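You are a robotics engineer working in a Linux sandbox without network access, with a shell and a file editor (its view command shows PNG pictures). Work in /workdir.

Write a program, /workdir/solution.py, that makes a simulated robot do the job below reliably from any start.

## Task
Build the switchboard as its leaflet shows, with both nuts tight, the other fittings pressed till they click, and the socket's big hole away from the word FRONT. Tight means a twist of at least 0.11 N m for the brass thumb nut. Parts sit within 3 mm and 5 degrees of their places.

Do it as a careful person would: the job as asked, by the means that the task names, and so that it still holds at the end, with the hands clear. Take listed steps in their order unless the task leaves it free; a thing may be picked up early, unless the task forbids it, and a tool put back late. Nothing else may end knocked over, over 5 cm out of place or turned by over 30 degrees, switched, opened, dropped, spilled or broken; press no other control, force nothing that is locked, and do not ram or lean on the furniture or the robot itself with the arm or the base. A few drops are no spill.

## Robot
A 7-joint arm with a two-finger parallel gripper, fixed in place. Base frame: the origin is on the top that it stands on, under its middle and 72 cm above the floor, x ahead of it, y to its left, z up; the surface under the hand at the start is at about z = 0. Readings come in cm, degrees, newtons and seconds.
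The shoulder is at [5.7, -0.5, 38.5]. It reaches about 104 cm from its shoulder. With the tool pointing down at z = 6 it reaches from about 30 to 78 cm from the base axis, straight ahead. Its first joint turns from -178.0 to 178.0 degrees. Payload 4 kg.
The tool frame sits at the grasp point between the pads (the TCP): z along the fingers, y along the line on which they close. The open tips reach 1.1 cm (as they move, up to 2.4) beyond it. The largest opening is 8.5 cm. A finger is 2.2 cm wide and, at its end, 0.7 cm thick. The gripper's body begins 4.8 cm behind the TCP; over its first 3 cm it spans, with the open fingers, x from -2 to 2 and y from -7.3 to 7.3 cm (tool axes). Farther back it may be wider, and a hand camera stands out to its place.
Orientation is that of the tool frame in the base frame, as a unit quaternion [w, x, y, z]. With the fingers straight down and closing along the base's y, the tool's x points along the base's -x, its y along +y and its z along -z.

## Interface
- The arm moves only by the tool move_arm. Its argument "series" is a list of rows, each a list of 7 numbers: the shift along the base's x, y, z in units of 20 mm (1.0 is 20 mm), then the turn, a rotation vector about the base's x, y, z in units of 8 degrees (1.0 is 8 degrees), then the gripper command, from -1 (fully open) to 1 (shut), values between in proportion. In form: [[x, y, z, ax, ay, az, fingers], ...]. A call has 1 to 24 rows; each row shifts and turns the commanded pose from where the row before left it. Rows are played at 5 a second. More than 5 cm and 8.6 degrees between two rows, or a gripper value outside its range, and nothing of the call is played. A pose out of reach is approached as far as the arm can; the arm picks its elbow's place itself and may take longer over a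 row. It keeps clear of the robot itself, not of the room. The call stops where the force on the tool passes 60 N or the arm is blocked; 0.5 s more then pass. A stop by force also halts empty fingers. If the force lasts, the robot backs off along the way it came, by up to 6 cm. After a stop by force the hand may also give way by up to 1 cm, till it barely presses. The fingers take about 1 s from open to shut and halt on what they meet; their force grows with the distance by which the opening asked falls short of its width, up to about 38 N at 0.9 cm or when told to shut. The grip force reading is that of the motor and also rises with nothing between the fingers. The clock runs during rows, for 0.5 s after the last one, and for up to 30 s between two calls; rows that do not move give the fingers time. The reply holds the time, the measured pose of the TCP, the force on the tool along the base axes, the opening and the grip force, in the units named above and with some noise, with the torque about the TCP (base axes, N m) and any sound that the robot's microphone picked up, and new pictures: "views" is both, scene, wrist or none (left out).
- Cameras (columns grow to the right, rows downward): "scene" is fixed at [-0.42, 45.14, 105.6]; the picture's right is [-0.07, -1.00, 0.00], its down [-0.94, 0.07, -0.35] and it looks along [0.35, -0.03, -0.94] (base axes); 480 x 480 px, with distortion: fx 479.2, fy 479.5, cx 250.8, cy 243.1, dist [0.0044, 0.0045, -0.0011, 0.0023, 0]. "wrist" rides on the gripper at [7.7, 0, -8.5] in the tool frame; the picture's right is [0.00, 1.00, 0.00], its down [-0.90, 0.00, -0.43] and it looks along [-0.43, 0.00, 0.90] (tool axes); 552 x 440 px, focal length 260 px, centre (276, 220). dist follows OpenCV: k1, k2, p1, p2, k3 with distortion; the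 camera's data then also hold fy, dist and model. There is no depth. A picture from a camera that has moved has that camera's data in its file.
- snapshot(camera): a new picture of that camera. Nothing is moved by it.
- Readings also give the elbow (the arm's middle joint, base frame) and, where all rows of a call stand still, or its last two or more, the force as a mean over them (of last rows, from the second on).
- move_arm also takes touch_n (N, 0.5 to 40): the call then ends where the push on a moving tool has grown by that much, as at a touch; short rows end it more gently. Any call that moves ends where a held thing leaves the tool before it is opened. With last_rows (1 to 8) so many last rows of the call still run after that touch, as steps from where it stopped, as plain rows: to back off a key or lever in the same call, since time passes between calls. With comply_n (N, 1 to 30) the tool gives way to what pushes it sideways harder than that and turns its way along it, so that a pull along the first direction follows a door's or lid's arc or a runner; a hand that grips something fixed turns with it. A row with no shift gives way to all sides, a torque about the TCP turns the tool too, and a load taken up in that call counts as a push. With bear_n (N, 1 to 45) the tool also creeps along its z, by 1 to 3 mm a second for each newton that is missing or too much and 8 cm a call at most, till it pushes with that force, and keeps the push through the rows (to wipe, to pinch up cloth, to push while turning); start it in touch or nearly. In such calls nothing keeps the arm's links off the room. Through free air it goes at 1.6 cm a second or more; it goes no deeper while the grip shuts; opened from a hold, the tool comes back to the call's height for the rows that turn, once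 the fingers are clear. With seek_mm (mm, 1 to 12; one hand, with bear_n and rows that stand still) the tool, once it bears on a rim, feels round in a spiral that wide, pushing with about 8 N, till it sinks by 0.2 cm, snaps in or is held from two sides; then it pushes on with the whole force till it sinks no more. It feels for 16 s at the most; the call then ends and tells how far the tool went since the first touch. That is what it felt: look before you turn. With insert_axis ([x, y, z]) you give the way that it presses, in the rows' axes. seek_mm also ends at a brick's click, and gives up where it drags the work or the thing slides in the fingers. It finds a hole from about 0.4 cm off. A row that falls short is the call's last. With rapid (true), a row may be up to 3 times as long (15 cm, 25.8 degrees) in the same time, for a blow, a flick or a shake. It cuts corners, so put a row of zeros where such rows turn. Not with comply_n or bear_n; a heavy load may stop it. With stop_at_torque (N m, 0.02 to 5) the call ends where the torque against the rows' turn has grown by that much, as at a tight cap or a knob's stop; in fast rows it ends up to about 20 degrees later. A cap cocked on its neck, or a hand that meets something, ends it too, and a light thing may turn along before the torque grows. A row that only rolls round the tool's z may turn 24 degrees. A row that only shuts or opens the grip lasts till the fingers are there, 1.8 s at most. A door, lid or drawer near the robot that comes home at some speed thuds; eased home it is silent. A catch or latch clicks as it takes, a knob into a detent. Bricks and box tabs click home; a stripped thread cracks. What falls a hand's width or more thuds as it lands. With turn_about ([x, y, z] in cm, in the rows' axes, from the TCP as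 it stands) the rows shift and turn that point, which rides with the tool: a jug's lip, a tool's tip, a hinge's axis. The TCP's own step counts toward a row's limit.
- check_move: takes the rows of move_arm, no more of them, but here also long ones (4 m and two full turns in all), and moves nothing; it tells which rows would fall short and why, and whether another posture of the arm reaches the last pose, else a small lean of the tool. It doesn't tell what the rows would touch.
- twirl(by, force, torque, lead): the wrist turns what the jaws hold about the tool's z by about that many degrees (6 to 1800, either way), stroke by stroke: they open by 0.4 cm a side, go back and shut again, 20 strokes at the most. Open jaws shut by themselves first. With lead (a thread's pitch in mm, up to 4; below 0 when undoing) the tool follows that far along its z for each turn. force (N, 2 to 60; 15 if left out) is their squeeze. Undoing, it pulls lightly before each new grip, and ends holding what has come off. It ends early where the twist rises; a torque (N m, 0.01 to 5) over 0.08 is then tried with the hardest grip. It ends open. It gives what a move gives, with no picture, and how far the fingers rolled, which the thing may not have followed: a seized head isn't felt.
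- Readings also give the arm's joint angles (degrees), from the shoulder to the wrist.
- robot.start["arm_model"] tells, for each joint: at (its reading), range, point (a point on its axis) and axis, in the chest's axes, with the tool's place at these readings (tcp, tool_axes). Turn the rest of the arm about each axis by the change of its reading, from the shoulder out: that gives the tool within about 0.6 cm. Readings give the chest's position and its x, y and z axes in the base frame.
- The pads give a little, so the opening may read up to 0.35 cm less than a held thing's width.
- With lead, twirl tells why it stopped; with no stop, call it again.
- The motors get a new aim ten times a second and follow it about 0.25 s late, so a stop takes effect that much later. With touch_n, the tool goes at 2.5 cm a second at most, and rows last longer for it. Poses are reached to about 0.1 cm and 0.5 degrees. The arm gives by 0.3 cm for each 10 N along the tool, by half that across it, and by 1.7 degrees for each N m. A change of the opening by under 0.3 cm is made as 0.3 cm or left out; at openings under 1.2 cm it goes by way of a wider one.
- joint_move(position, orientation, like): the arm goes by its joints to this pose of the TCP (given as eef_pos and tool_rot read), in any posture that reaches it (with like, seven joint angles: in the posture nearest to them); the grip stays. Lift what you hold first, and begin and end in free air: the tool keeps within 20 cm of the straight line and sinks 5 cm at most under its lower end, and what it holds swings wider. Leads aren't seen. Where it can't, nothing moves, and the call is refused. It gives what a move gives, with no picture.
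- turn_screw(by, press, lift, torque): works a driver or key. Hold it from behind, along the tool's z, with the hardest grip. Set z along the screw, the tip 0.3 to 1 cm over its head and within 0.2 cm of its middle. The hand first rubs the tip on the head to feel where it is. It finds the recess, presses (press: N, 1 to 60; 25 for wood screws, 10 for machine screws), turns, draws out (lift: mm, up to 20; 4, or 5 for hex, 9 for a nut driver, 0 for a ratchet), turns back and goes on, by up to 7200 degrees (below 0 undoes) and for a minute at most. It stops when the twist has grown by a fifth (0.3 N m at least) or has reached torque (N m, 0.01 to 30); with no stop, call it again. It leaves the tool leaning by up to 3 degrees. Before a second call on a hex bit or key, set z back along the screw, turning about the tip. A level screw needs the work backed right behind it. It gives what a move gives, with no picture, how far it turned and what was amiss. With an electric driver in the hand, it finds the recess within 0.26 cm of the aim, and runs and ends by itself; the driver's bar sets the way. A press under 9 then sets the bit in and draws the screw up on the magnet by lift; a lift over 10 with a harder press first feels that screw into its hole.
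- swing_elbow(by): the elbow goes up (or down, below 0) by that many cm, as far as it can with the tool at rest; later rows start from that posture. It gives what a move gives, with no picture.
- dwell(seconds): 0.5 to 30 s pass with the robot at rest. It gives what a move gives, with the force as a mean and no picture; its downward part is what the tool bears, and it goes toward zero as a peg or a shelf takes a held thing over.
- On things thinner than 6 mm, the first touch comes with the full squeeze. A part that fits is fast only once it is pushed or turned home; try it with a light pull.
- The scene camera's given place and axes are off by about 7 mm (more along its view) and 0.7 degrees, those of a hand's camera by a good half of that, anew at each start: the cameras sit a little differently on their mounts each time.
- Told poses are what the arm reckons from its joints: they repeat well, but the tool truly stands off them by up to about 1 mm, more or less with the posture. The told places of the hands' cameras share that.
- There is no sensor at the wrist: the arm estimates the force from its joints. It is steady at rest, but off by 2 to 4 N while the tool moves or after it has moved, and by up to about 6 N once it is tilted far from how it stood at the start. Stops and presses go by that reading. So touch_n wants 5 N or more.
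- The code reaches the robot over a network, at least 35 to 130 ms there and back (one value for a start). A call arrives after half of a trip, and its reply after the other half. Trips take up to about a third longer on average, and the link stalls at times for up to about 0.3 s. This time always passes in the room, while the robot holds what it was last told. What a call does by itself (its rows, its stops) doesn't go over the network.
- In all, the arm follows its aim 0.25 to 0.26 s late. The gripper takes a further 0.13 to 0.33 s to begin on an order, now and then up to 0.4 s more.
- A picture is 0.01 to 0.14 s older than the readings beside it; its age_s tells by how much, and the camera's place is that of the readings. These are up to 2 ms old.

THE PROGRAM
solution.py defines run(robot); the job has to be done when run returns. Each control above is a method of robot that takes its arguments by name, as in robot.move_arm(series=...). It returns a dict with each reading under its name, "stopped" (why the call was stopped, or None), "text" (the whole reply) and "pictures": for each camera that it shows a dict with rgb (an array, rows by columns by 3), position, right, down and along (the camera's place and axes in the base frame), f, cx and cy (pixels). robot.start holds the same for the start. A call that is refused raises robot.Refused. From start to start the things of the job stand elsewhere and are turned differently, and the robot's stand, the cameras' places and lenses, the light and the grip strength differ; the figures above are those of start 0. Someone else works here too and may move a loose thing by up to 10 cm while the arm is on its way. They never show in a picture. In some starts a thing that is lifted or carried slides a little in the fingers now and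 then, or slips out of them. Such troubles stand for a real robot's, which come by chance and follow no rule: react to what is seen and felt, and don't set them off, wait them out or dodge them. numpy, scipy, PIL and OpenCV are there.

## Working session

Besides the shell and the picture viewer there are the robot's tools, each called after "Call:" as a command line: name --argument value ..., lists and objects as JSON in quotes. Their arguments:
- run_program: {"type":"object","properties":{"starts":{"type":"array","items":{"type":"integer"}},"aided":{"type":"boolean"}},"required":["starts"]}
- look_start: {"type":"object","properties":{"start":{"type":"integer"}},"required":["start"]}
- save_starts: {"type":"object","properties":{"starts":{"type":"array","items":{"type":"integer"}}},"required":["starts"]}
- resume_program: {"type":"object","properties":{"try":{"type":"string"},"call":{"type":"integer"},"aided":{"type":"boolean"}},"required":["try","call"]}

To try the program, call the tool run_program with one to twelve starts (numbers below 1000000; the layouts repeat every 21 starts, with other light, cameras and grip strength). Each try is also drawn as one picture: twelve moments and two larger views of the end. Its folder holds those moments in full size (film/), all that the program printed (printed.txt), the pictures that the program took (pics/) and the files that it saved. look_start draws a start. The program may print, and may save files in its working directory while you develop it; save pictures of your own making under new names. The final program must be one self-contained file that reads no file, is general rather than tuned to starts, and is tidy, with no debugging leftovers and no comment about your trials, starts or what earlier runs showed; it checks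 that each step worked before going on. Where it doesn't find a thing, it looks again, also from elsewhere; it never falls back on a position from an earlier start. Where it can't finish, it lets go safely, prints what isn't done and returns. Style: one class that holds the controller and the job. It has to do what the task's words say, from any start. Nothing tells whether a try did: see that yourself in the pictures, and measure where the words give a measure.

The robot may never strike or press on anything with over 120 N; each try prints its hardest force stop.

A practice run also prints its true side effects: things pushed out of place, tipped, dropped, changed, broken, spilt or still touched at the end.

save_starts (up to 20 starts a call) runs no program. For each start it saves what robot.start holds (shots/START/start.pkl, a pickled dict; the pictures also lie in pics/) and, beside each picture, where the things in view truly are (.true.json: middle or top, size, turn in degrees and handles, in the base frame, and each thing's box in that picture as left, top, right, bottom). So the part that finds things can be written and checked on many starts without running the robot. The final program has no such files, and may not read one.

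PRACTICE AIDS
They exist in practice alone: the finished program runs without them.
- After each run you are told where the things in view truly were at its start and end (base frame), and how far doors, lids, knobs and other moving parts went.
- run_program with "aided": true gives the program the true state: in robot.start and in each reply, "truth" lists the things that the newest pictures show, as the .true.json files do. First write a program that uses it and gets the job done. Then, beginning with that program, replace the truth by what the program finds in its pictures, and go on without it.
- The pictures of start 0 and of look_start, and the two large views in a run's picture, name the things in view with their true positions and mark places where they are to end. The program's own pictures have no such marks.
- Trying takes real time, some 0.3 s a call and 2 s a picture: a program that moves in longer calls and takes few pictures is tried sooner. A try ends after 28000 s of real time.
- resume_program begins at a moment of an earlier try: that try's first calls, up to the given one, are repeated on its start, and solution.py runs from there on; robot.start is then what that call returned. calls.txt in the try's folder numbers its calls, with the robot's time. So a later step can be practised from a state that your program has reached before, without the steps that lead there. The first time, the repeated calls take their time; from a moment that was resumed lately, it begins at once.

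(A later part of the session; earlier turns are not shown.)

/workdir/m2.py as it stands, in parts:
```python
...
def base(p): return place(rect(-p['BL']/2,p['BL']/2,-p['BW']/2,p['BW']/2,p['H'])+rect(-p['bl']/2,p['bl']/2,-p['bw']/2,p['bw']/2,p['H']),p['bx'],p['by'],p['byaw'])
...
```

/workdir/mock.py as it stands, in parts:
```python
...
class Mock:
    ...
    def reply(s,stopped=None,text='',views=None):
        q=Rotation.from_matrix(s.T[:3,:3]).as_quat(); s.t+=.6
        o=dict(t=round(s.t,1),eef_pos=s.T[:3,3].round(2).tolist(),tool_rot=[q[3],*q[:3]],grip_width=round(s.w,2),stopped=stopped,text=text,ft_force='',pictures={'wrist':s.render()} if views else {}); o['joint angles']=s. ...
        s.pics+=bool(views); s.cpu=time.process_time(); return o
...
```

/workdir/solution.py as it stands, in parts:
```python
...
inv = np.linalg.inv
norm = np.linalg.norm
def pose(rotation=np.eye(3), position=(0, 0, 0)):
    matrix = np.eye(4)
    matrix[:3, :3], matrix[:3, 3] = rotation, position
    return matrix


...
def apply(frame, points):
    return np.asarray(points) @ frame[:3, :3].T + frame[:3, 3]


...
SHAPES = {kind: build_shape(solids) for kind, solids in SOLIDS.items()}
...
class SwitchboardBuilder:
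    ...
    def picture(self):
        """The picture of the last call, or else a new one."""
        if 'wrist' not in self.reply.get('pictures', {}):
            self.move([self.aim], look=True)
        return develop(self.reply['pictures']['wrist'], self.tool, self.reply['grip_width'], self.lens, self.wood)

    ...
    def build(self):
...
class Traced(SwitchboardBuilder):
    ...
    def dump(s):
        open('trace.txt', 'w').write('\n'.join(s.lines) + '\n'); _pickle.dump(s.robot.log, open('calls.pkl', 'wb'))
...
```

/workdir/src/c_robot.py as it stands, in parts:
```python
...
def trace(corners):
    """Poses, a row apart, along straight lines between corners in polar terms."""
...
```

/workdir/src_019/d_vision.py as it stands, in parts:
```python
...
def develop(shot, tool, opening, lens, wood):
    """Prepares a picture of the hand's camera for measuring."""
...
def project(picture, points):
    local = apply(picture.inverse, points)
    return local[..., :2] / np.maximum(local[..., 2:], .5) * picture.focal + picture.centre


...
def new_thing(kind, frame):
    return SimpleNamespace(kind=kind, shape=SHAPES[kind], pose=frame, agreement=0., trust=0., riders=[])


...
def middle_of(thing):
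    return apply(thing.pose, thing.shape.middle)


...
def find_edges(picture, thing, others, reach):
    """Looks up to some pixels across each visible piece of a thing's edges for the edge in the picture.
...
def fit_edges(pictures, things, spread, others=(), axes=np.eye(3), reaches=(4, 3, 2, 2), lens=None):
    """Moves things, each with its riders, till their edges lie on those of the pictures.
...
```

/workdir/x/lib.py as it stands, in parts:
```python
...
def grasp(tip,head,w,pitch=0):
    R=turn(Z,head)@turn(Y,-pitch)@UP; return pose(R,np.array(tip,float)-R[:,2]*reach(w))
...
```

View /workdir/runs/021_start0/film.png

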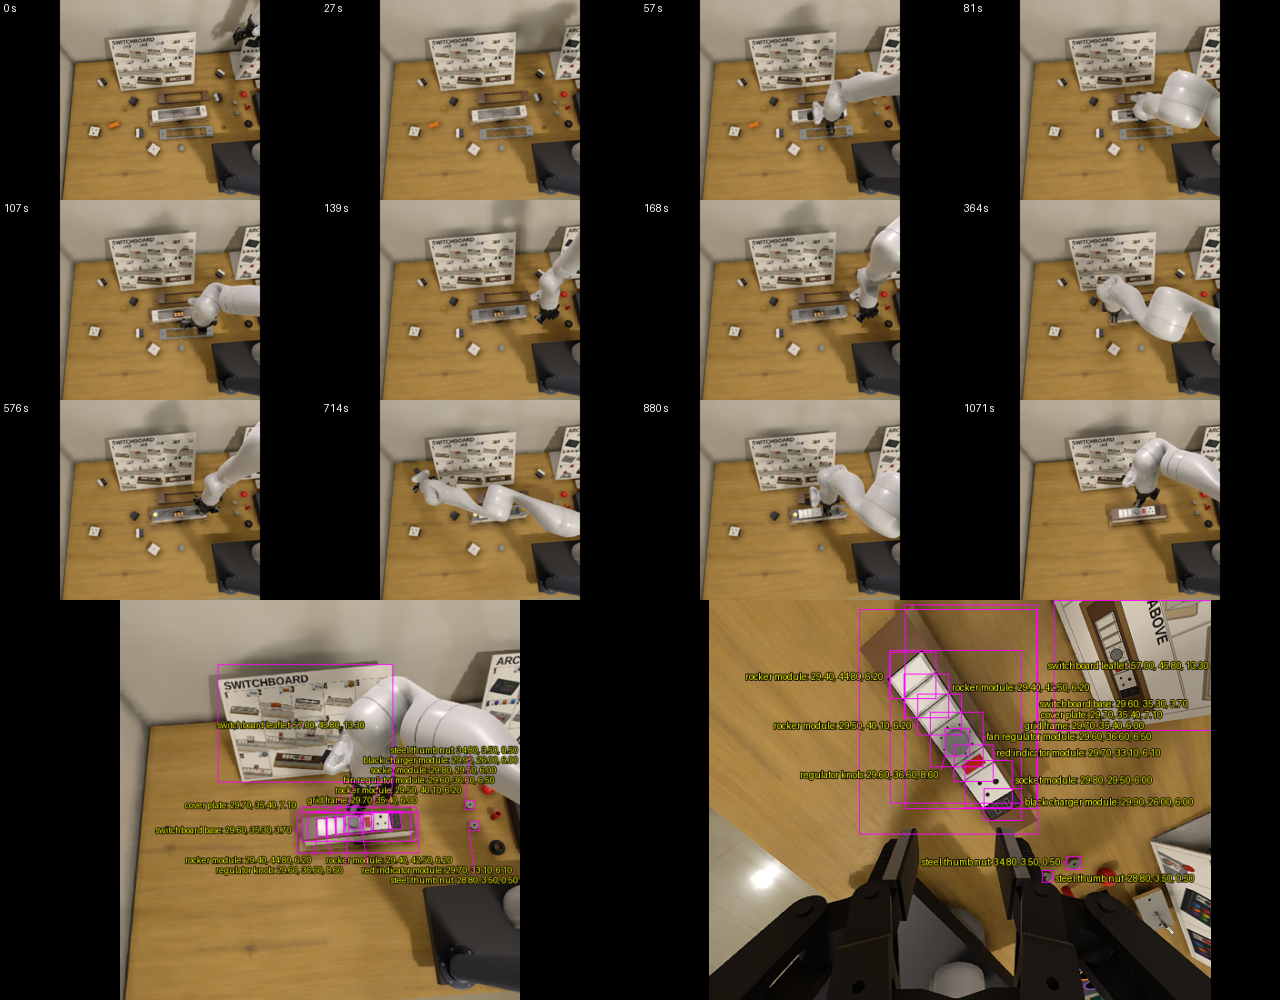

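```bash
cd /workdir && cat > tv.sh <<'EOF'
#!/bin/bash
# tv.sh RUN_START [from-regex] [n]
grep -v "^    " runs/$1/trace.txt | sed "s/stopped in row \([0-9]*\): the force on the tool changed[^|]*/T\1/; s/  */ /g" | sed -n "/${2:-.}/,\$p" | head -${3:-400} | cut -c1-${4:-190}
EOF
chmod +x tv.sh; ./tv.sh 021_start0 "=== ('regulator" | grep -v "travel\|plan_"
```

```text
===== ('regulator', -1.175) t=781.4
 #218 swing q[ 64 41 6 102 -6 38 38]
#220 t787 recognise() -> regulator[12.36 49.66 2.35] y50.7 up1.00 ag0.61 tr1.18 
 #223 move_ {'touch_n': 10} z4.67 F[-1.3, 1.0, 2.6] w6.08 
#225 t794 take() -> True w4.48 [0.29 0. 4.7 ] rot[ 0. 0. -0.]
#227 t798 measure_hold(pic) -> True [ 0.31 -0.03 4.72] rot[ 0.42 0.01 -0. ] regulator[29.51 36.73 11.83] y-88.5 up1.00 ag0.61 tr1.18
#227 t798 follow_assembly([1]) -> True base[29.52 35.44 3.7 ] y-88.4 up1.00 ag0.54 tr1.04 grid[29.55 35.49 6. ] y-88.1 up1.00 ag0.74 tr1.37
#229 t801 settle(P[29.55 36.32 11.47][ 0. -0. 35.]) -> None err[0.03 0.04 0.05][0.06 0.33 0.16]
 #230 move_ {'touch_n': 7} z9.0 F[-0.3, -0.3, 7.9] w4.48 
#230 t804 insert() -> True left[0.06 0.03 0.08]
 #231 move_ {'touch_n': 20} z8.9 F[-0.5, 1.3, 2.7] w4.48 heard: snap | T8
#232 t808 push(20, 1.3784129856458798) -> P[29.56 36.3 8.9 ][ 0. -0. 35.] 
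#234 t810 press_home() -> True 
#234 t810 complete(regulator, -1.175) -> None 
===== ('indicator', 2.35) t=810.5
#236 t815 recognise() -> indicator[52.76 8.99 1.13] y-46.9 up0.05 ag0.69 tr1.21 
 #239 move_ {'touch_n': 10} z2.62 F[0.9, -0.5, 1.5] w5.29 
#241 t822 take() -> True w3.81 [-0.05 -1.85 1.51] rot[ 0. 57.3 -0. ]
 #244 move_ {'touch_n': 7} z2.6 F[0.3, 0.7, 6.0] w3.81 
#248 t834 recognise() -> indicator[49.43 11.77 1.13] y-19.8 up0.05 ag0.65 tr1.19 
 #251 move_ {'touch_n': 10} z2.42 F[0.6, 0.1, 3.3] w6.08 
#253 t841 take() -> True w4.51 [-2.91 0. 2.32] rot[54.17 -0. -0. ]
 #257 move_ {'touch_n': 7} z3.57 F[-0.2, -0.9, 6.1] w4.51 
 #260 swing q[ 55 88 -8 52 -62 79 138]
#262 t867 recognise() -> indicator[ 6.08 65.21 1.89] y160.2 up1.00 ag0.82 tr1.39 
 #265 move_ {'touch_n': 10} z4.63 F[0.1, 0.6, 1.9] w6.08 
#267 t874 take() -> True w4.48 [0.24 0. 4.63] rot[ 0. 0. -0.]
#269 t880 measure_hold(pic) -> True [0.17 0.01 4.83] rot[ 1.1 0.03 -0. ] indicator[29.6 33.09 11.19] y-88.0 up1.00 ag0.82 tr1.39
#269 t880 follow_assembly([1]) -> True base[29.55 35.51 3.7 ] y-88.5 up1.00 ag0.58 tr1.04 grid[29.57 35.52 6. ] y-88.1 up1.00 ag0.72 tr1.37
#270 t881 settle(P[29.65 32.91 11.57][ 1. -1. 38.]) -> None err[-0. -0.02 -0.02][-0.05 0.09 0.12]
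 #271 move_ {'touch_n': 7} z8.95 F[1.4, -3.1, 5.8] w4.48 
#271 t884 insert() -> True left[-0. -0.09 -0.07]
 #272 move_ {'touch_n': 20} z8.83 F[0.8, -0.4, 2.1] w4.48 heard: snap | T8
#273 t888 push(20, 1.2263822138074858) -> P[29.69 32.82 8.83][ 1. -1. 38.] 
#275 t890 press_home() -> True 
#275 t890 complete(indicator, 2.35) -> None 
===== ('socket', 5.875) t=890.5
 #276 swing q[ 56 36 3 115 -5 29 43]
#278 t897 recognise() -> socket[23.85 79.94 1.81] y77.2 up1.00 ag0.83 tr1.33 
 #281 move_ {'touch_n': 10} z4.14 F[-1.8, -0.1, 1.4] w6.08 
#283 t904 take() -> True w4.48 [-1.34 0. 3.96] rot[23.29 0. -0. ]
 #286 move_ {'touch_n': 7} z4.18 F[0.2, 2.8, 4.8] w4.48 
#290 t915 recognise() -> socket[17.35 64.04 1.8 ] y79.9 up1.00 ag0.79 tr1.35 
 #293 move_ {'touch_n': 10} z4.58 F[0.8, 1.1, 0.2] w6.08 
#295 t922 take() -> True w4.51 [-0.2 -0. 4.67] rot[-0. 0. -0.]
#298 t931 measure_hold(pic) -> True [-0.57 0.02 4.63] rot[ 1.3 -0.02 -0. ] socket[29.83 29.96 11.32] y-88.1 up1.00 ag0.79 tr1.35
#298 t931 follow_assembly([1]) -> True base[29.55 35.48 3.7 ] y-88.4 up1.00 ag0.55 tr1.04 grid[29.57 35.56 6. ] y-88.2 up1.00 ag0.76 tr1.37
#300 t934 settle(P[29.78 29.22 11.39][ -1. 1. -140.]) -> None err[-0.01 -0. 0.04][-0.24 0.28 -0.28]
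 #301 move_ {'touch_n': 7} z9.05 F[-2.7, -0.2, 2.8] w4.51 T11
#301 t937 insert() -> True left[0.03 0.04 0.21]
 #302 move_ {'touch_n': 20} z8.84 F[-3.8, -1.2, 2.2] w4.51 heard: snap | T8
#303 t940 push(20, 1.5110410818742281) -> P[29.76 29.22 8.84][ -1. 1. -140.] 
#305 t943 press_home() -> True 
#305 t943 complete(socket, 5.875) -> None 
===== ('charger', 9.4) t=943.0
 #306 swing q[ 67 36 22 119 -23 31 -117]
#309 t956 take_stock([1], [39.55 59.53 1.12], 14) -> None 
#309 t956 recognise() -> None 
 #310 swing q[ 56 58 -16 78 36 35 130]
#312 t962 recognise() -> charger[31.36 59.41 1.12] y-132.9 up0.05 ag0.68 tr1.27 
 #315 move_ {'touch_n': 10} z2.49 F[0.0, 1.3, 2.4] w6.08 
#317 t969 take() -> True w4.48 [-2.66 0. 2.78] rot[51.05 0. -0. ]
 #320 move_ {'touch_n': 7} z3.47 F[0.4, 2.1, 3.5] w4.48 
 #323 swing q[ 57 78 -2 71 -64 72 147]
#325 t988 recognise() -> charger[ 6.09 60.19 1.8 ] y159.4 up1.00 ag0.58 tr1.17 
 #328 move_ {'touch_n': 10} z4.66 F[0.4, 1.2, 1.4] w6.08 
#330 t995 take() -> True w4.48 [0.26 0. 4.66] rot[-0. -0. -0.]
#332 t1001 measure_hold(pic) -> True [ 0.25 -0.02 4.88] rot[-0.64 0.01 -0. ] charger[29.88 26.14 11.11] y-87.7 up1.00 ag0.58 tr1.17
#332 t1001 follow_assembly([1]) -> True base[29.55 35.69 3.7 ] y-88.4 up1.00 ag0.59 tr1.04 grid[29.59 35.51 6. ] y-88.2 up1.00 ag0.76 tr1.37
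#334 t1004 settle(P[29.91 25.93 11.63][-0. 0. 44.]) -> None err[-0.02 0.03 0.01][ 0.08 -0.39 -0.19]
 #335 move_ {'touch_n': 7} z8.97 F[-1.2, -1.6, 4.4] w4.48 T11
#335 t1007 insert() -> True left[-0.01 -0.09 -0.11]
 #336 move_ {'touch_n': 20} z8.85 F[-1.7, -2.6, 2.9] w4.48 heard: snap | T8
#337 t1010 push(20, 1.1876721841300057) -> P[29.89 25.78 8.85][-0. 0. 44.] 
#339 t1014 press_home() -> True 
#339 t1014 complete(charger, 9.4) -> None 
===== ('cover', 0) t=1014.0
 #340 swing q[ 63 33 21 124 -24 27 68]
#342 t1019 recognise() -> cover[40. 31.69 0.62] y89.6 up1.00 ag0.69 tr1.22 
 #345 move_ {'touch_n': 10} z2.04 F[0.8, 1.4, 2.6] w7.37 
#347 t1026 take() -> True w5.81 [-0.06 0. 2.12] rot[-0. 0. -0.]
#349 t1031 measure_hold(pic) -> True [-0.06 0.01 2.07] rot[-0.01 0.09 -0. ] cover[29.51 35.51 10.47] y-88.0 up1.00 ag0.69 tr1.22
#349 t1031 follow_assembly([1]) -> True base[29.57 35.59 3.7 ] y-88.4 up1.00 ag0.65 tr1.04 grid[29.58 35.5 6. ] y-88.2 up1.00 ag0.68 tr1.37
#351 t1034 settle(P[29.56 35.56 10.22][-0. -0. 35.]) -> None err[0.02 0.01 0.05][ 0.25 0.01 -0.33]
 #352 move_ {'touch_n': 7} z8.64 F[1.9, -0.2, 2.8] w5.81 T8
#352 t1036 insert() -> True left[0.07 0.05 0.17]
 #353 move_ {'touch_n': 20} z8.5 F[-0.5, 0.4, -1.7] w5.81 heard: snap | T8
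#354 t1040 push(20, 1.4677599704387092) -> P[29.64 35.59 8.5 ][ 0. -0. 35.] 
#356 t1043 press_home() -> True 
#356 t1043 complete(cover, 0) -> None 
===== ('knob', -1.175) t=1043.0
#358 t1047 recognise() -> knob[12.16 35.68 0.75] y-3.9 up1.00 ag0.82 tr1.41 
 #361 move_ {'touch_n': 10} z2.83 F[-0.1, 0.7, 1.7] w4.4 
#363 t1054 take() -> True w2.75 [0.02 0. 2.86] rot[ 0. -0. -0.]
#365 t1058 measure_hold(pic) -> True [-0.14 -0. 3.12] rot[ 0.41 0. -0. ] knob[29.43 36.4 10.5 ] y-88.1 up1.00 ag0.82 tr1.41
#365 t1058 follow_assembly([1]) -> True base[29.57 35.59 3.7 ] y-88.4 up1.00 ag0.00 tr1.04 grid[29.62 35.47 6. ] y-88.3 up1.00 ag0.71 tr1.37
#367 t1061 settle(P[29.59 36.77 12.37][ 0. -0. 35.]) -> None err[-0.07 0.01 -0.05][-0.09 -0.01 -0.23]
 #368 move_ {'touch_n': 7} z10.83 F[1.6, 1.2, 5.4] w2.75 
#368 t1063 insert() -> True left[-0.01 0. -0.09]
 #369 move_ {'touch_n': 20} z10.71 F[0.9, 1.0, 4.5] w2.75 heard: snap | T8
#370 t1066 push(20, 1.207198926012116) -> P[29.6 36.74 10.71][ 0. -0. 34.] 
#372 t1069 press_home() -> True 
#372 t1069 complete(knob, -1.175) -> None 
```

```bash
cd /workdir && ./tv.sh 021_start2 "=== ('rocker" 60 | grep -v "plan_"
```

```text
===== ('rocker', -9.4) t=527.2
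#91 t533 travel() -> True P[48.21 5.54 9.51][ 9. -13. -144.] q[ 20 44 28 125 -91 28 -57] c79 max[ 66 52 35 133 119 25 101] end[ 8 52 8 122 -119 17 -28] room19@9/10 elbow[39. 6. 63.]
#91 t533 recognise() -> rocker[51.03 7.37 1.13] y-155.3 up0.05 ag0.81 tr1.40 
 #94 move_ {'touch_n': 10} z2.74 F[-0.7, -0.7, -0.6] w6.95 
#96 t540 take() -> True w4.68 [-2.78 0. 2.63] rot[54.17 0. -0. ]
#99 t552 travel() -> True P[15.47 29.56 5.99][ -30. 65. -155.] q[ 114 86 35 74 -4 90 -144] c88 max[116 91 46 123 100 100 143] end[ 113 91 38 59 -7 100 -143] room-0@36/37 elbow[-11. 38. 38.]
 #100 move_ {'touch_n': 7} z3.84 F[0.4, 0.6, 1.0] w4.68 T7
 #103 swing q[ 106 84 18 65 9 98 -156]
#105 t564 travel() -> True P[16.14 28.41 11.65][ 0. -0. -130.] q[ 71 34 1 134 -3 12 -128] 
#105 t564 recognise() -> rocker[16.56 28.58 1.91] y120.5 up1.00 ag0.86 tr1.44 
 #108 move_ {'touch_n': 10} z4.58 F[0.1, -0.3, 1.1] w6.11 
#110 t572 take() -> True w4.47 [0.2 0. 4.64] rot[-0. 0. -0.]
#113 t579 travel() -> True P[29.56 41.87 14.14][ 0. -0. 31.] q[ 34 52 -44 98 45 50 -7] 
#113 t579 measure_hold(pic) -> True [ 0.2 -0.02 5.01] rot[ 0.14 0.07 -0. ] rocker[29.53 42.14 11.02] y-88.8 up1.00 ag0.86 tr1.44
#113 t579 follow_assembly([1]) -> True base[29.73 32.67 3.7 ] y-88.7 up1.00 ag0.64 tr1.02 grid[29.73 32.61 6. ] y-88.8 up1.00 ag0.87 tr1.43
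#115 t582 settle(P[29.56 41.8 11.76][ 0. -0. 30.]) -> None err[ 0.07 0.05 -0.01][-0.06 -0.33 -0.41]
 #116 move_ {'touch_n': 7} z11.05 F[-0.7, 0.0, 2.2] w4.47 T6
#116 t584 insert() -> True left[ 0.01 -0. 1.84]
 #117 move_ {'touch_n': 20} z11.04 F[0.2, -0.5, 0.8] w4.47 T8
#118 t587 push(20, 3.1397628813043594) -> P[29.61 41.82 11.04][ 0. -0. 30.] 
 #122 move_ {'touch_n': 6} z11.16 F[-0.6, -0.2, 1.3] w0.0 T9
 #123 move_ {'touch_n': 30} z11.1 F[-0.8, -0.4, 3.8] w0.0 T14
#124 t598 push(30, 2.7151498779960637) -> P[29.61 42.09 11.1 ][-0. -0. 30.] 
 #127 move_ {'touch_n': 6} z11.17 F[-1.0, 0.2, 1.5] w0.0 T9
 #128 move_ {'touch_n': 40} z11.12 F[-0.9, -1.5, 3.9] w0.0 T18
#129 t609 push(40, 2.7251498779960635) -> P[29.47 42.1 11.12][-0. -0. 30.] 
#130 t610 press_home() -> False 
 #131 swing q[ 51 43 -14 99 14 40 18]
#133 t616 travel() -> True P[31.8 31.92 19.5 ][0. 0. 9.] q[ 45 30 -8 111 6 39 3] 
#135 t618 travel() -> True P[19.59 38.76 19.5 ][ 0. 0. -11.] q[ 65 30 -7 111 6 39 -16] 
#135 t618 follow_assembly([2]) -> True base[29.73 32.63 3.7 ] y-88.7 up1.00 ag0.66 tr1.02 grid[29.75 32.62 6. ] y-88.8 up1.00 ag0.83 tr1.43
#135 t618 take_stock([2], [29.54 42.01 0. ], 24) -> None 
#137 t623 travel() -> True P[45. 13.9 19.5][ 0. 0. -20.] q[ 26 31 10 110 -8 40 -12] 
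#139 t625 travel() -> True P[40.16 22.75 26.5 ][ 0. 0. -4.] q[ 35 23 2 106 -1 51 -3] 
#139 t625 follow_assembly([2]) -> True base[29.7 32.64 3.7 ] y-88.8 up1.00 ag0.71 tr1.02 grid[29.76 32.62 6. ] y-88.8 up1.00 ag0.74 tr1.43
#139 t625 take_stock([2], [49.76 20.25 0. ], 24) -> None 
#142 t635 travel() -> True P[ 13.21 -42.32 17.38][ 9. -18. 27.] q[-75 30 16 128 -73 17 97] 
#144 t640 travel() -> True P[ 24.68 -34.59 34.5 ][0. 0. 2.] q[-28 18 44 102 -13 66 16] 
#144 t640 follow_assembly([2]) -> False base[29.7 32.64 3.7 ] y-88.8 up1.00 ag0.00 tr1.02 grid[29.76 32.62 6. ] y-88.8 up1.00 ag0.00 tr1.43
#144 t640 take_stock([2], [ 21.95 -43.66 0. ], 24) -> None 
#147 t648 travel() -> True P[35.63 31.25 19.5 ][ 0. 0. -17.] q[ 50 32 6 107 -4 41 -12] 
#149 t650 travel() -> True P[27.41 37.05 19.5 ][0. 0. 0.] q[ 58 32 -3 107 2 40 -2] 
#149 t650 follow_assembly([2]) -> True base[29.71 32.64 3.7 ] y-88.7 up1.00 ag0.67 tr1.02 grid[29.74 32.63 6. ] y-88.8 up1.00 ag0.82 tr1.43
#149 t650 take_stock([2], [36.78 39.4 0. ], 24) -> None 
#151 t653 travel() -> True P[19.39 40.79 19.5 ][ 0. 0. -12.] q[ 70 32 -3 107 2 41 -14] 
#153 t656 travel() -> True P[ 9.54 42.66 19.5 ][0. 0. 5.] q[ 78 33 -11 107 9 41 -4] 
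#153 t656 follow_assembly([2]) -> True base[29.71 32.7 3.7 ] y-88.7 up1.00 ag0.69 tr1.02 grid[29.75 32.65 6. ] y-88.7 up1.00 ag0.85 tr1.43
#153 t656 take_stock([2], [16.39 48.91 0. ], 24) -> None 
#155 t662 travel() -> True P[21.92 21.97 19.5 ][ 0. 0. -114.] q[ 79 20 31 136 -21 29 -90] 
#157 t667 travel() -> True P[10.69 25.7 17.38][ -16. 12. -128.] q[ 96 28 -2 130 28 38 -153] c73 max[125 31 36 135 21 37 121] end[ 123 31 34 131 0 33 -120] room28@8/9 elbow[-6. 18. 75.]
#157 t667 follow_assembly([2]) -> True base[29.72 32.71 3.7 ] y-88.6 up1.00 ag0.74 tr1.02 grid[29.75 32.7 6. ] y-88.8 up1.00 ag0.91 tr1.43
#157 t667 take_stock([2], [20.1 19.42 0. ], 24) -> None 
#159 t672 travel() -> True P[41.31 48.67 19.5 ][ 0. 0. -114.] q[ 51 51 -6 68 5 62 -117] 
#161 t677 travel() -> True P[40.08 64.8 17.38][-19. -7. -70.] q[ 68 67 -8 39 29 69 -79] 
#161 t677 follow_assembly([2]) -> True base[29.69 32.64 3.7 ] y-88.7 up1.00 ag0.72 tr1.02 grid[29.75 32.64 6. ] y-88.8 up1.00 ag0.78 tr1.43
```

```bash
cd /workdir && ./tv.sh 021_start6 "=== ('indicator" 70 260 
```

```text
===== ('indicator', 2.35) t=810.3
#232 t810 plan_grasp() -> grasp[ 37. 31. 3. -14. 8. 59.] fin0 p-16 sk0 w4.5 c123 
#234 t814 travel() -> True P[31.51 12.15 9.51][-13. 9. 56.] q[ 42 41 2 131 35 21 22] 
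#234 t814 recognise() -> indicator[31.88 8.77 1.13] y95.9 up0.05 ag0.66 tr1.20 
#234 t814 plan_grasp() -> grasp[ 37. 31. 3. -14. 8. 59.] fin0 p-16 sk0 w4.5 c122 
 #237 move_ {'touch_n': 10} z2.81 F[0.4, 2.2, 0.7] w6.08 
#239 t820 take() -> True w4.48 [-2.73 -0. 2.66] rot[54.17 0. -0. ]
#239 t820 plan_set_down(2.35) -> P[40.58 4.65 3.44][ -55. 44. -129.] 
#242 t828 travel() -> True P[40.58 4.65 5.94][ -55. 44. -129.] q[ 88 100 61 97 -22 59 -110] 
 #243 move_ {'touch_n': 7} z3.55 F[1.8, 1.6, 6.8] w4.48 
#245 t833 plan_grasp() -> grasp[ 13. 35. 5. -8. 0. -93.] fin1 p8 sk0 w4.5 c10 
 #246 swing q[ 57 78 8 91 40 74 -167]
#249 t844 travel() -> True P[40.61 4.5 11.71][ -8. 1. -94.] q[ 8 37 -9 125 35 23 -128] c81 max[ 57 78 12 127 47 75 180] end[ 12 47 0 125 47 10 -139] room6@0/22 elbow[28. 35. 47.]
#249 t844 recognise() -> indicator[40.9 2.99 1.89] y100.1 up1.00 ag0.79 tr1.34 
#249 t844 plan_grasp() -> grasp[ 20. 35. 5. -16. 3. -100.] fin1 p16 sk0 w4.5 c8 
 #252 move_ {'touch_n': 10} z4.8 F[0.4, 0.0, 0.7] w6.08 
#254 t851 take() -> True w4.48 [-0.67 0. 4.85] rot[15.79 0. -0. ]
#254 t851 travel() -> False P[26.02 25.61 14.34][ 12. -11. 46.] q[ 24 44 4 125 42 19 -141] c100 max[ 23 44 41 141 140 30 141] end[ 11 41 -36 141 140 14 -93] room20@26/27 elbow[39. 3. 64.]
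 #255 move_ {'touch_n': 25} z11.11 F[0.5, 0.1, 0.4] w4.48 
#255 t854 plan_set_down(2.35) -> P[40.12 6.68 4.84][-16. -1. -85.] 
#257 t856 travel() -> True P[40.12 6.68 7.34][-16. -1. -85.] q[ 34 45 12 130 56 8 -141] 
 #258 move_ {'touch_n': 7} z4.82 F[1.3, 1.4, 4.8] w4.48 
#260 t862 plan_grasp() -> grasp[ 17. 34. 5. -8. -2. -77.] fin1 p8 sk0 w4.5 c8 
#262 t864 travel() -> True P[39.98 6.92 11.71][ -8. -2. -79.] q[ 11 37 -10 127 43 20 -120] 
#262 t864 recognise() -> indicator[40.48 6.03 1.89] y119.8 up1.00 ag0.72 tr1.27 
#262 t864 plan_grasp() -> grasp[ 17. 34. 5. -8. -2. -77.] fin1 p8 sk0 w4.5 c7 
 #265 move_ {'touch_n': 10} z4.74 F[0.7, -0.4, 0.5] w6.08 
#267 t870 take() -> True w4.48 [-0.55 0. 4.72] rot[ 7.97 0. -0. ]
#267 t870 travel() -> False P[26.06 26.42 14.25][ -4. 7. -149.] q[ 15 42 -3 128 50 13 -127] c78 max[ 49 42 16 127 50 33 173] end[ 49 42 -9 122 25 24 -173] room22@12/13 elbow[24. 21. 70.]
 #268 move_ {'touch_n': 25} z11.02 F[-1.0, 0.7, 0.1] w3.4 stopped in row 6: the held thing left the tool; the commanded pose is now the measured one
!! #268 t873 complete: the indicator could not be fitted
 #269 move_ {'touch_n': 25} z17.08 F[0.5, -0.9, 0.1] w0.0 
#271 t879 travel() -> True P[45.93 13.01 28. ][0. 0. 0.] q[-18 34 -55 101 31 62 -29] 
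```

```bash
cd /workdir && ls runs/021_start2/pics | head -40 | tr '\n' ' '; grep -n "views" runs/021_start2/calls.txt | sed -n 15,26p | cut -c1-100; cat mont.py | head -30
```

```text
000_scene.json 000_scene.png 000_wrist.json 000_wrist.png 004_wrist.json 004_wrist.png 005_wrist.json 005_wrist.png 006_wrist.json 006_wrist.png 008_wrist.json 008_wrist.png 009_wrist.json 009_wrist.png 010_wrist.json 010_wrist.png 012_wrist.json 012_wrist.png 013_wrist.json 013_wrist.png 016_wrist.json 016_wrist.png 022_wrist.json 022_wrist.png 025_wrist.json 025_wrist.png 033_wrist.json 033_wrist.png 035_wrist.json 035_wrist.png 048_wrist.json 048_wrist.png 057_wrist.json 057_wrist.png 066_wrist.json 066_wrist.png 075_wrist.json 075_wrist.png 093_wrist.json 093_wrist.png import sys,cv2,numpy as np
# mont.py out cols scale rot files...
out,cols,sc,ro=sys.argv[1],int(sys.argv[2]),float(sys.argv[3]),int(sys.argv[4])
ims=[]
import glob
fs=[]
for f in sys.argv[5:]:
    a,_,c=f.partition(':'); fs+=[g+_+c for g in sorted(glob.glob(a))]
for f in fs:
    crop=None
    if ':' in f: f,c=f.split(':'); crop=list(map(int,c.split(',')))
    im=cv2.imread(f)
    if crop: im=im[crop[1]:crop[3],crop[0]:crop[2]]
    if ro: im=im[::-1,::-1]
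    im=cv2.resize(im,None,fx=sc,fy=sc,interpolation=cv2.INTER_CUBIC if sc>=1 else cv2.INTER_AREA)
    cv2.putText(im,f.split('/')[-1][:-4],(3,12),0,0.4,(0,255,255),1)
    ims.append(im)
h=max(i.shape[0] for i in ims); w=max(i.shape[1] for i in ims)
ims=[cv2.copyMakeBorder(i,0,h-i.shape[0],0,w-i.shape[1],0) for i in ims]
while len(ims)%cols: ims.append(ims[0]*0)
cv2.imwrite(out,np.vstack([np.hstack(ims[i:i+cols]) for i in range(0,len(ims),cols)]))
```

```bash
cd /workdir && ls runs/021_start2/pics | grep png | sed -n 19,32p | tr '\n' ' '; P=runs/021_start2/pics; F=$(ls $P/*_wrist.png | sed -n 18,23p); python3 mont.py v/a.png 3 0.85 0 $F
```

```text
075_wrist.png 093_wrist.png 100_wrist.png 117_wrist.png 132_wrist.png 140_wrist.png 161_wrist.png 164_wrist.png 166_wrist.png 168_wrist.png 171_wrist.png 173_wrist.png 176_wrist.png 179_wrist.png 
```

View /workdir/v/a.png

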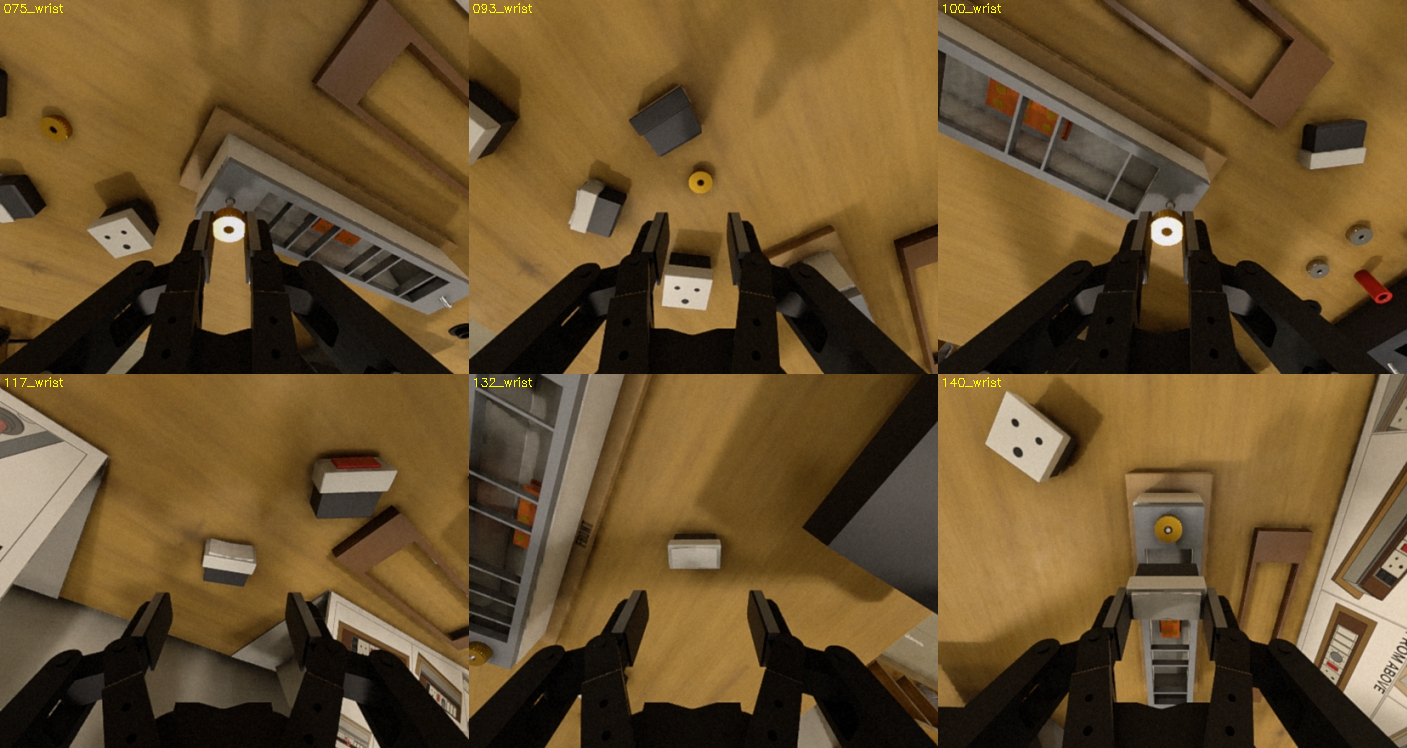

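```bash
cd /workdir && P=runs/021_start2/pics; python3 mont.py v/a.png 3 2.4 0 $P/140_wrist.png:180,120,380,340 $P/164_wrist.png:200,0,400,220 $P/161_wrist.png:60,60,260,280; python3 mont.py v/b.png 3 .7 0 $P/161_wrist.png $P/164_wrist.png $P/176_wrist.png
```

```text
(no output)
```

View /workdir/v/a.png

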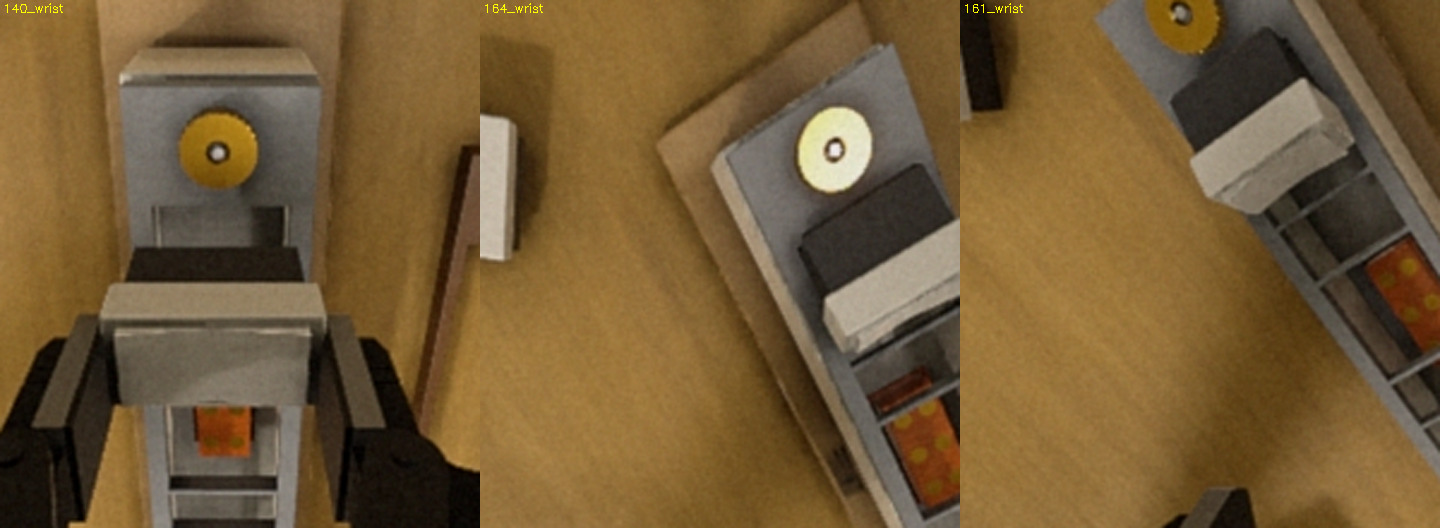

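```bash
cd /workdir && cp solution.py sol_021.py && cat > replay.py <<'EOF'
"""replay.py SOLFILE RUN...: replays logged runs, and saves the state at each measure_hold into RUN/holds.pkl"""
import sys, pickle, glob, json, copy, re, os, importlib.util, numpy as np, cv2
def load(path):
    spec = importlib.util.spec_from_file_location('sol', path); m = importlib.util.module_from_spec(spec); sys.modules['sol']=m; spec.loader.exec_module(m); return m
class Done(BaseException): pass
class Refused(Exception): pass
def pic(run, name):
    j = json.load(open(f'{run}/pics/{name}.json')); return j, cv2.imread(f'{run}/pics/{name}.png')[..., ::-1].copy()
class Replay:
    Refused = Refused
    def __init__(s, run):
        s.log = pickle.load(open(run + '/calls.pkl', 'rb')); s.n = 0; s.run = run
        s.names = [os.path.basename(f)[:-4] for f in sorted(glob.glob(run + '/pics/*_wrist.png'))][1:]
        st = run.split('start')[-1]
        s.start = pickle.load(open(f'{run}/start.pkl' if os.path.exists(f'{run}/start.pkl') else f'shots/{st}/start.pkl', 'rb'))
    def __getattr__(s, name):
        def f(**k):
            if s.n >= len(s.log): raise Done
            nm, kk, o = s.log[s.n]; s.n += 1
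            if nm != name: print('diverged at', s.n, nm, name); raise Done
            if 'wrist' in o.get('pictures', {}):
                s.last = s.names.pop(0); o['pictures']['wrist']['rgb'] = pic(s.run, s.last)[1]
            return o
        return f
if __name__ == '__main__':
    m = load(sys.argv[1])
    for run in sys.argv[2:]:
        r = Replay(run); out = []
        class B(m.SwitchboardBuilder):
            def measure_hold(s, picture):
                d = dict(run=run, name=r.last, shot=picture.shot, tool=s.tool, opening=s.reply['grip_width'], lens=s.lens, wood=s.wood, kind=s.held.kind,
                         prior=s.grasp.hold.copy(), width=s.grasp.width, truth=s.reply.get('truth'), base=s.base.pose.copy(), step=s.steps[0])
                ok = super().measure_hold(picture); d['post'] = s.grasp.hold.copy(); out.append(d); return ok
        try: B(r).build()
        except Done: pass
        pickle.dump(out, open(run + '/holds.pkl', 'wb')); print(run, len(out), r.n, len(r.log))
EOF
ls shots | tr '\n' ' '; ls runs/021_start2 runs/019_start0 src_019; (python3 replay.py sol_021.py runs/021_start0 & python3 replay.py sol_021.py runs/021_start2 runs/021_start6; wait) 2>&1 | grep -v Setback
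```

```text
0 1 10 11 12 13 14 15 16 17 18 19 2 20 21 22 23 28 3 38 4 42 49 5 6 7 8 9 runs/019_start0:
calls.pkl
calls.txt
film
film.png
pics
printed.txt
solution.py
trace.txt

runs/021_start2:
calls.pkl
calls.txt
film
film.png
pics
printed.txt
solution.py
trace.txt

src_019:
a_geometry.py
b_shapes.py
c_robot.py
d_vision.py
e_search.py
f_plan.py
g_job.py
The switchboard is built.
runs/021_start0 14 374 374
Stopped, as the rocker could not be fitted. Not fitted: rocker, rocker, rocker, regulator, indicator, socket, charger, cover, knob.
runs/021_start2 14 286 286
Stopped, as the indicator could not be fitted. Not fitted: indicator, socket, charger, cover, knob.
runs/021_start6 11 271 271
```

```bash
cd /workdir && (python3 replay.py runs/019_start0/solution.py runs/019_start0 runs/019_start1 & python3 replay.py runs/019_start0/solution.py runs/019_start7 runs/019_start12; wait) 2>&1 | grep -v "Setback\|Stopped"; cat > h1.py <<'EOF'
import pickle, glob, numpy as np
from replay import load
m = load('sol_021.py'); np.set_printoptions(precision=2, suppress=True, linewidth=200)
NAME = dict(rocker='rocker', regulator='fan reg', indicator='red ind', socket='socket', charger='black ch', cover='cover', knob='regulator knob', nut='brass', terminal='terminal', grid='grid')
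D = [d for f in sorted(glob.glob('runs/*/holds.pkl')) for d in pickle.load(open(f, 'rb'))]
print(D[5]['truth'][0])
for d in D:
    mid = m.SHAPES[d['kind']].middle
    p = m.apply(d['tool'] @ d['prior'], mid)
    T = [t for t in d['truth'] if t['name'].startswith(NAME[d['kind']])]
    if not T: print(d['run'], d['name'], d['kind'], 'no truth'); continue
    t = min(T, key=lambda t: np.linalg.norm(np.array(t['middle']) - p))
    tr = m.apply(np.linalg.inv(d['tool']), np.array(t['middle']))
    print(d['run'][5:], d['name'][:3], d['kind'][:6].ljust(6), 'true-prior', tr - m.apply(d['prior'], mid), 'post-true', m.apply(d['post'], mid) - tr)
EOF
python3 h1.py
```

```text
runs/019_start7 7 190 190
diverged at 118 move_arm joint_move
runs/019_start12 4 118 132
runs/019_start0 8 269 269
diverged at 78 move_arm joint_move
runs/019_start1 4 78 90
{'name': 'switchboard base', 'centre': [29.5, 35.3, 3.7], 'size': [32.0, 8.4, 7.4], 'yaw': -89.0, 'tilt': 0, 'foot_top_z': [0.0, 7.4]}Traceback (most recent call last):
  File "/workdir/h1.py", line 12, in <module>
    t = min(T, key=lambda t: np.linalg.norm(np.array(t['middle']) - p))
  File "/workdir/h1.py", line 12, in <lambda>
    t = min(T, key=lambda t: np.linalg.norm(np.array(t['middle']) - p))
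                                                     ~^^^^^^^^^^
KeyError: 'middle'
```

```bash
cd /workdir && sed -i "s/t\['middle'\]/t['centre']/g; /^print(D\[5\]/d" h1.py && python3 h1.py
```

```text
019_start0 033 termin true-prior [0.01 0.05 0.02] post-true [-0.05 -0.16 -0.07]
019_start0 034 termin true-prior [-0.    0.15  0.08] post-true [-0.05 -0.17 -0.08]
019_start0 056 grid   true-prior [ 0.06  0.05 -0.06] post-true [-0.08 -0.15  0.07]
019_start0 072 nut    true-prior [ 0.05  0.07 -0.  ] post-true [-0.02 -0.13  0.03]
019_start0 112 nut    true-prior [-0.13  0.01  0.01] post-true [ 0.1  -0.07 -0.04]
019_start0 145 rocker true-prior [ 0.06  0.03 -0.11] post-true [-0.01 -0.04  0.22]
019_start0 173 rocker true-prior [-0.09  0.06 -0.05] post-true [ 0.1  -0.05 -0.  ]
019_start0 212 rocker true-prior [-0.08 -0.06 -0.02] post-true [ 0.1   0.03 -0.07]
019_start1 029 termin true-prior [ 0.13  0.03 -0.01] post-true [-0.22 -0.02  0.02]
019_start1 030 termin true-prior [0.21 0.05 0.03] post-true [-0.22 -0.03 -0.01]
019_start1 052 grid   true-prior [0.1  0.   0.02] post-true [-0.06  0.05  0.  ]
019_start1 068 nut    true-prior [ 0.03  0.02 -0.02] post-true [-0.07 -0.07 -0.08]
019_start12 033 termin true-prior [-0.07  0.04  0.03] post-true [-0.08 -0.15 -0.08]
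019_start12 069 grid   true-prior [-0.12  0.05  0.01] post-true [-0.02 -0.16 -0.02]
019_start12 085 nut    true-prior [-0.01 -0.02 -0.03] post-true [-0.01 -0.05  0.01]
019_start12 113 nut    true-prior [ 0.12  0.07 -0.03] post-true [-0.12 -0.14  0.06]
019_start7 032 termin true-prior [-0.08 -0.01 -0.03] post-true [-0.03 -0.05 -0.01]
019_start7 033 termin true-prior [0.07 0.09 0.01] post-true [-0.08 -0.11 -0.  ]
019_start7 066 grid   true-prior [ 0.03  0.01 -0.04] post-true [-0.07 -0.06  0.04]
019_start7 082 nut    true-prior [-0.06 -0.03  0.03] post-true [ 0.04 -0.01 -0.  ]
019_start7 106 nut    true-prior [ 0.03 -0.01 -0.34] post-true [-0.13  0.03  0.08]
019_start7 144 rocker true-prior [-0.   -0.07 -0.01] post-true [-0.07  0.04  0.16]
019_start7 193 rocker true-prior [-0.02 -0.05  0.03] post-true [-0.04  0.03  0.15]
021_start0 035 termin true-prior [0.06 0.05 0.04] post-true [-0.11 -0.19 -0.09]
021_start0 036 termin true-prior [0.05 0.16 0.01] post-true [-0.08 -0.16  0.  ]
021_start0 074 grid   true-prior [ 0.05  0.02 -0.05] post-true [-0.06 -0.12  0.04]
021_start0 106 nut    true-prior [-0.05  0.01 -0.03] post-true [ 0.06 -0.09  0.1 ]
021_start0 129 nut    true-prior [ 0.09 -0.05 -0.03] post-true [-0.16  0.02  0.02]
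021_start0 168 rocker true-prior [-0.04 -0.02 -0.07] post-true [0.09 0.01 0.2 ]
021_start0 201 rocker true-prior [-0.11 -0.02  0.34] post-true [ 0.13 -0.01  0.18]
021_start0 246 rocker true-prior [-0.09  0.05 -0.02] post-true [ 0.03 -0.08  0.12]
021_start0 264 regula true-prior [-0.1   0.07 -0.05] post-true [ 0.13 -0.09  0.07]
021_start0 307 indica true-prior [-0.02  0.01 -0.01] post-true [-0.01 -0.    0.21]
021_start0 338 socket true-prior [-0.17 -0.04 -0.02] post-true [-0.16  0.06 -0.02]
021_start0 373 charge true-prior [-0.07 -0.    0.03] post-true [ 0.04 -0.01  0.19]
021_start0 390 cover  true-prior [-0.11  0.   -0.08] post-true [0.11 0.01 0.03]
021_start0 407 knob   true-prior [-0.16  0.06 -0.04] post-true [ 0.01 -0.07  0.3 ]
021_start2 033 termin true-prior [-0.08 -0.02  0.02] post-true [-0.06 -0.1  -0.09]
021_start2 035 termin true-prior [0.12 0.18 0.01] post-true [-0.16 -0.17  0.03]
021_start2 057 grid   true-prior [-0.05  0.01 -0.03] post-true [ 0.02 -0.12  0.01]
021_start2 075 nut    true-prior [0.02 0.02 0.03] post-true [ 0.03 -0.09 -0.02]
021_start2 100 nut    true-prior [-0.15  0.06 -0.07] post-true [ 0.11 -0.12 -0.01]
021_start2 140 rocker true-prior [ 0.16 -0.05 -0.01] post-true [-0.16  0.03  0.38]
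021_start2 259 rocker true-prior [-0.09 -0.03  0.02] post-true [ 0.04 -0.01  0.13]
021_start2 267 rocker true-prior [-0.02 -0.06 -0.24] post-true [-0.    0.06  0.19]
021_start2 274 rocker true-prior [-0.09  0.01 -0.34] post-true [ 0.02 -0.01  0.21]
021_start2 275 rocker true-prior [-0.04 -0.02 -0.21] post-true [0.06 0.01 0.13]
021_start2 295 rocker true-prior [-0.06 -0.1  -0.07] post-true [-0.01  0.01  0.23]
021_start2 302 rocker true-prior [-0.05 -0.01 -0.36] post-true [0.01 0.02 0.27]
021_start2 303 rocker true-prior [ 0.01  0.06 -0.27] post-true [-0.01 -0.04  0.25]
021_start2 310 rocker true-prior [-0.    0.01 -0.23] post-true [ 0.01 -0.    0.18]
021_start6 034 termin true-prior [-0.12  0.05 -0.  ] post-true [-0.03 -0.18 -0.01]
021_start6 036 termin true-prior [ 0.08  0.18 -0.02] post-true [-0.1  -0.19  0.08]
021_start6 058 grid   true-prior [-0.12 -0.01 -0.02] post-true [ 0.04 -0.12  0.01]
021_start6 092 nut    true-prior [-0.17  0.04  0.04] post-true [ 0.11 -0.08 -0.07]
021_start6 117 nut    true-prior [-0.02 -0.04 -0.05] post-true [ 0.05 -0.05  0.02]
021_start6 119 nut    true-prior [-0.03  0.14  0.  ] post-true [ 0.05 -0.17  0.01]
021_start6 162 rocker true-prior [ 0.02 -0.03 -0.05] post-true [0.08 0.03 0.2 ]
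021_start6 196 rocker true-prior [ 0.04 -0.    0.45] post-true [0.07 0.01 0.08]
021_start6 197 rocker true-prior [-0.02 -0.02 -0.08] post-true [ 0.05 -0.02  0.06]
021_start6 242 rocker true-prior [ 0.08 -0.05 -0.05] post-true [0.02 0.05 0.17]
021_start6 259 regula true-prior [-0.07 -0.03 -0.  ] post-true [0.12 0.01 0.02]
```

```bash
cd /workdir && cat > h2.py <<'EOF'
import pickle, glob, sys, numpy as np, cv2
from replay import load
m = load('sol_021.py'); np.set_printoptions(precision=2, suppress=True, linewidth=200)
D = {d['run'][5:] + ':' + d['name'][:3]: d for f in sorted(glob.glob('runs/*/holds.pkl')) for d in pickle.load(open(f, 'rb'))}
ims = []
for key in sys.argv[1:]:
    d = D[key]; P = m.develop(d['shot'], d['tool'], d['opening'], d['lens'], d['wood'])
    th = m.new_thing(d['kind'], d['tool'] @ d['prior'])
    m.fit_edges([P], [th], (.15, .06, .01, .4, 1., .6), axes=d['tool'][:3, :3], reaches=(5, 3, 2))
    c = m.project(P, m.middle_of(th)); Zm = 6; x0, y0 = int(c[0] - 58), int(c[1] - 48)
    im = cv2.resize(P.rgb[y0:y0 + 96, x0:x0 + 116, ::-1], None, fx=Zm, fy=Zm, interpolation=cv2.INTER_CUBIC)
    im = (255 * (im / 255.) ** .7).astype(np.uint8)
    loc, pix, ac, w = m.find_edges(P, th, [], 2)
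    for a, b, ww in zip(m.project(P, m.apply(th.pose, loc)), pix, w):
        f = lambda p: tuple(np.rint((p - [x0, y0] + .5) * Zm - .5).astype(int))
        cv2.circle(im, f(a), 2, (0, 255, 0), -1)
        if ww > .2: cv2.circle(im, f(b), 2, (0, 0, 255), 1)
    ims.append(im)
cv2.imwrite('v/a.png', np.vstack([np.hstack(ims[i:i + 2]) for i in range(0, len(ims), 2)]))
EOF
python3 h2.py 021_start2:140 021_start0:307 021_start0:373 021_start0:407
```

```text
(no output)
```

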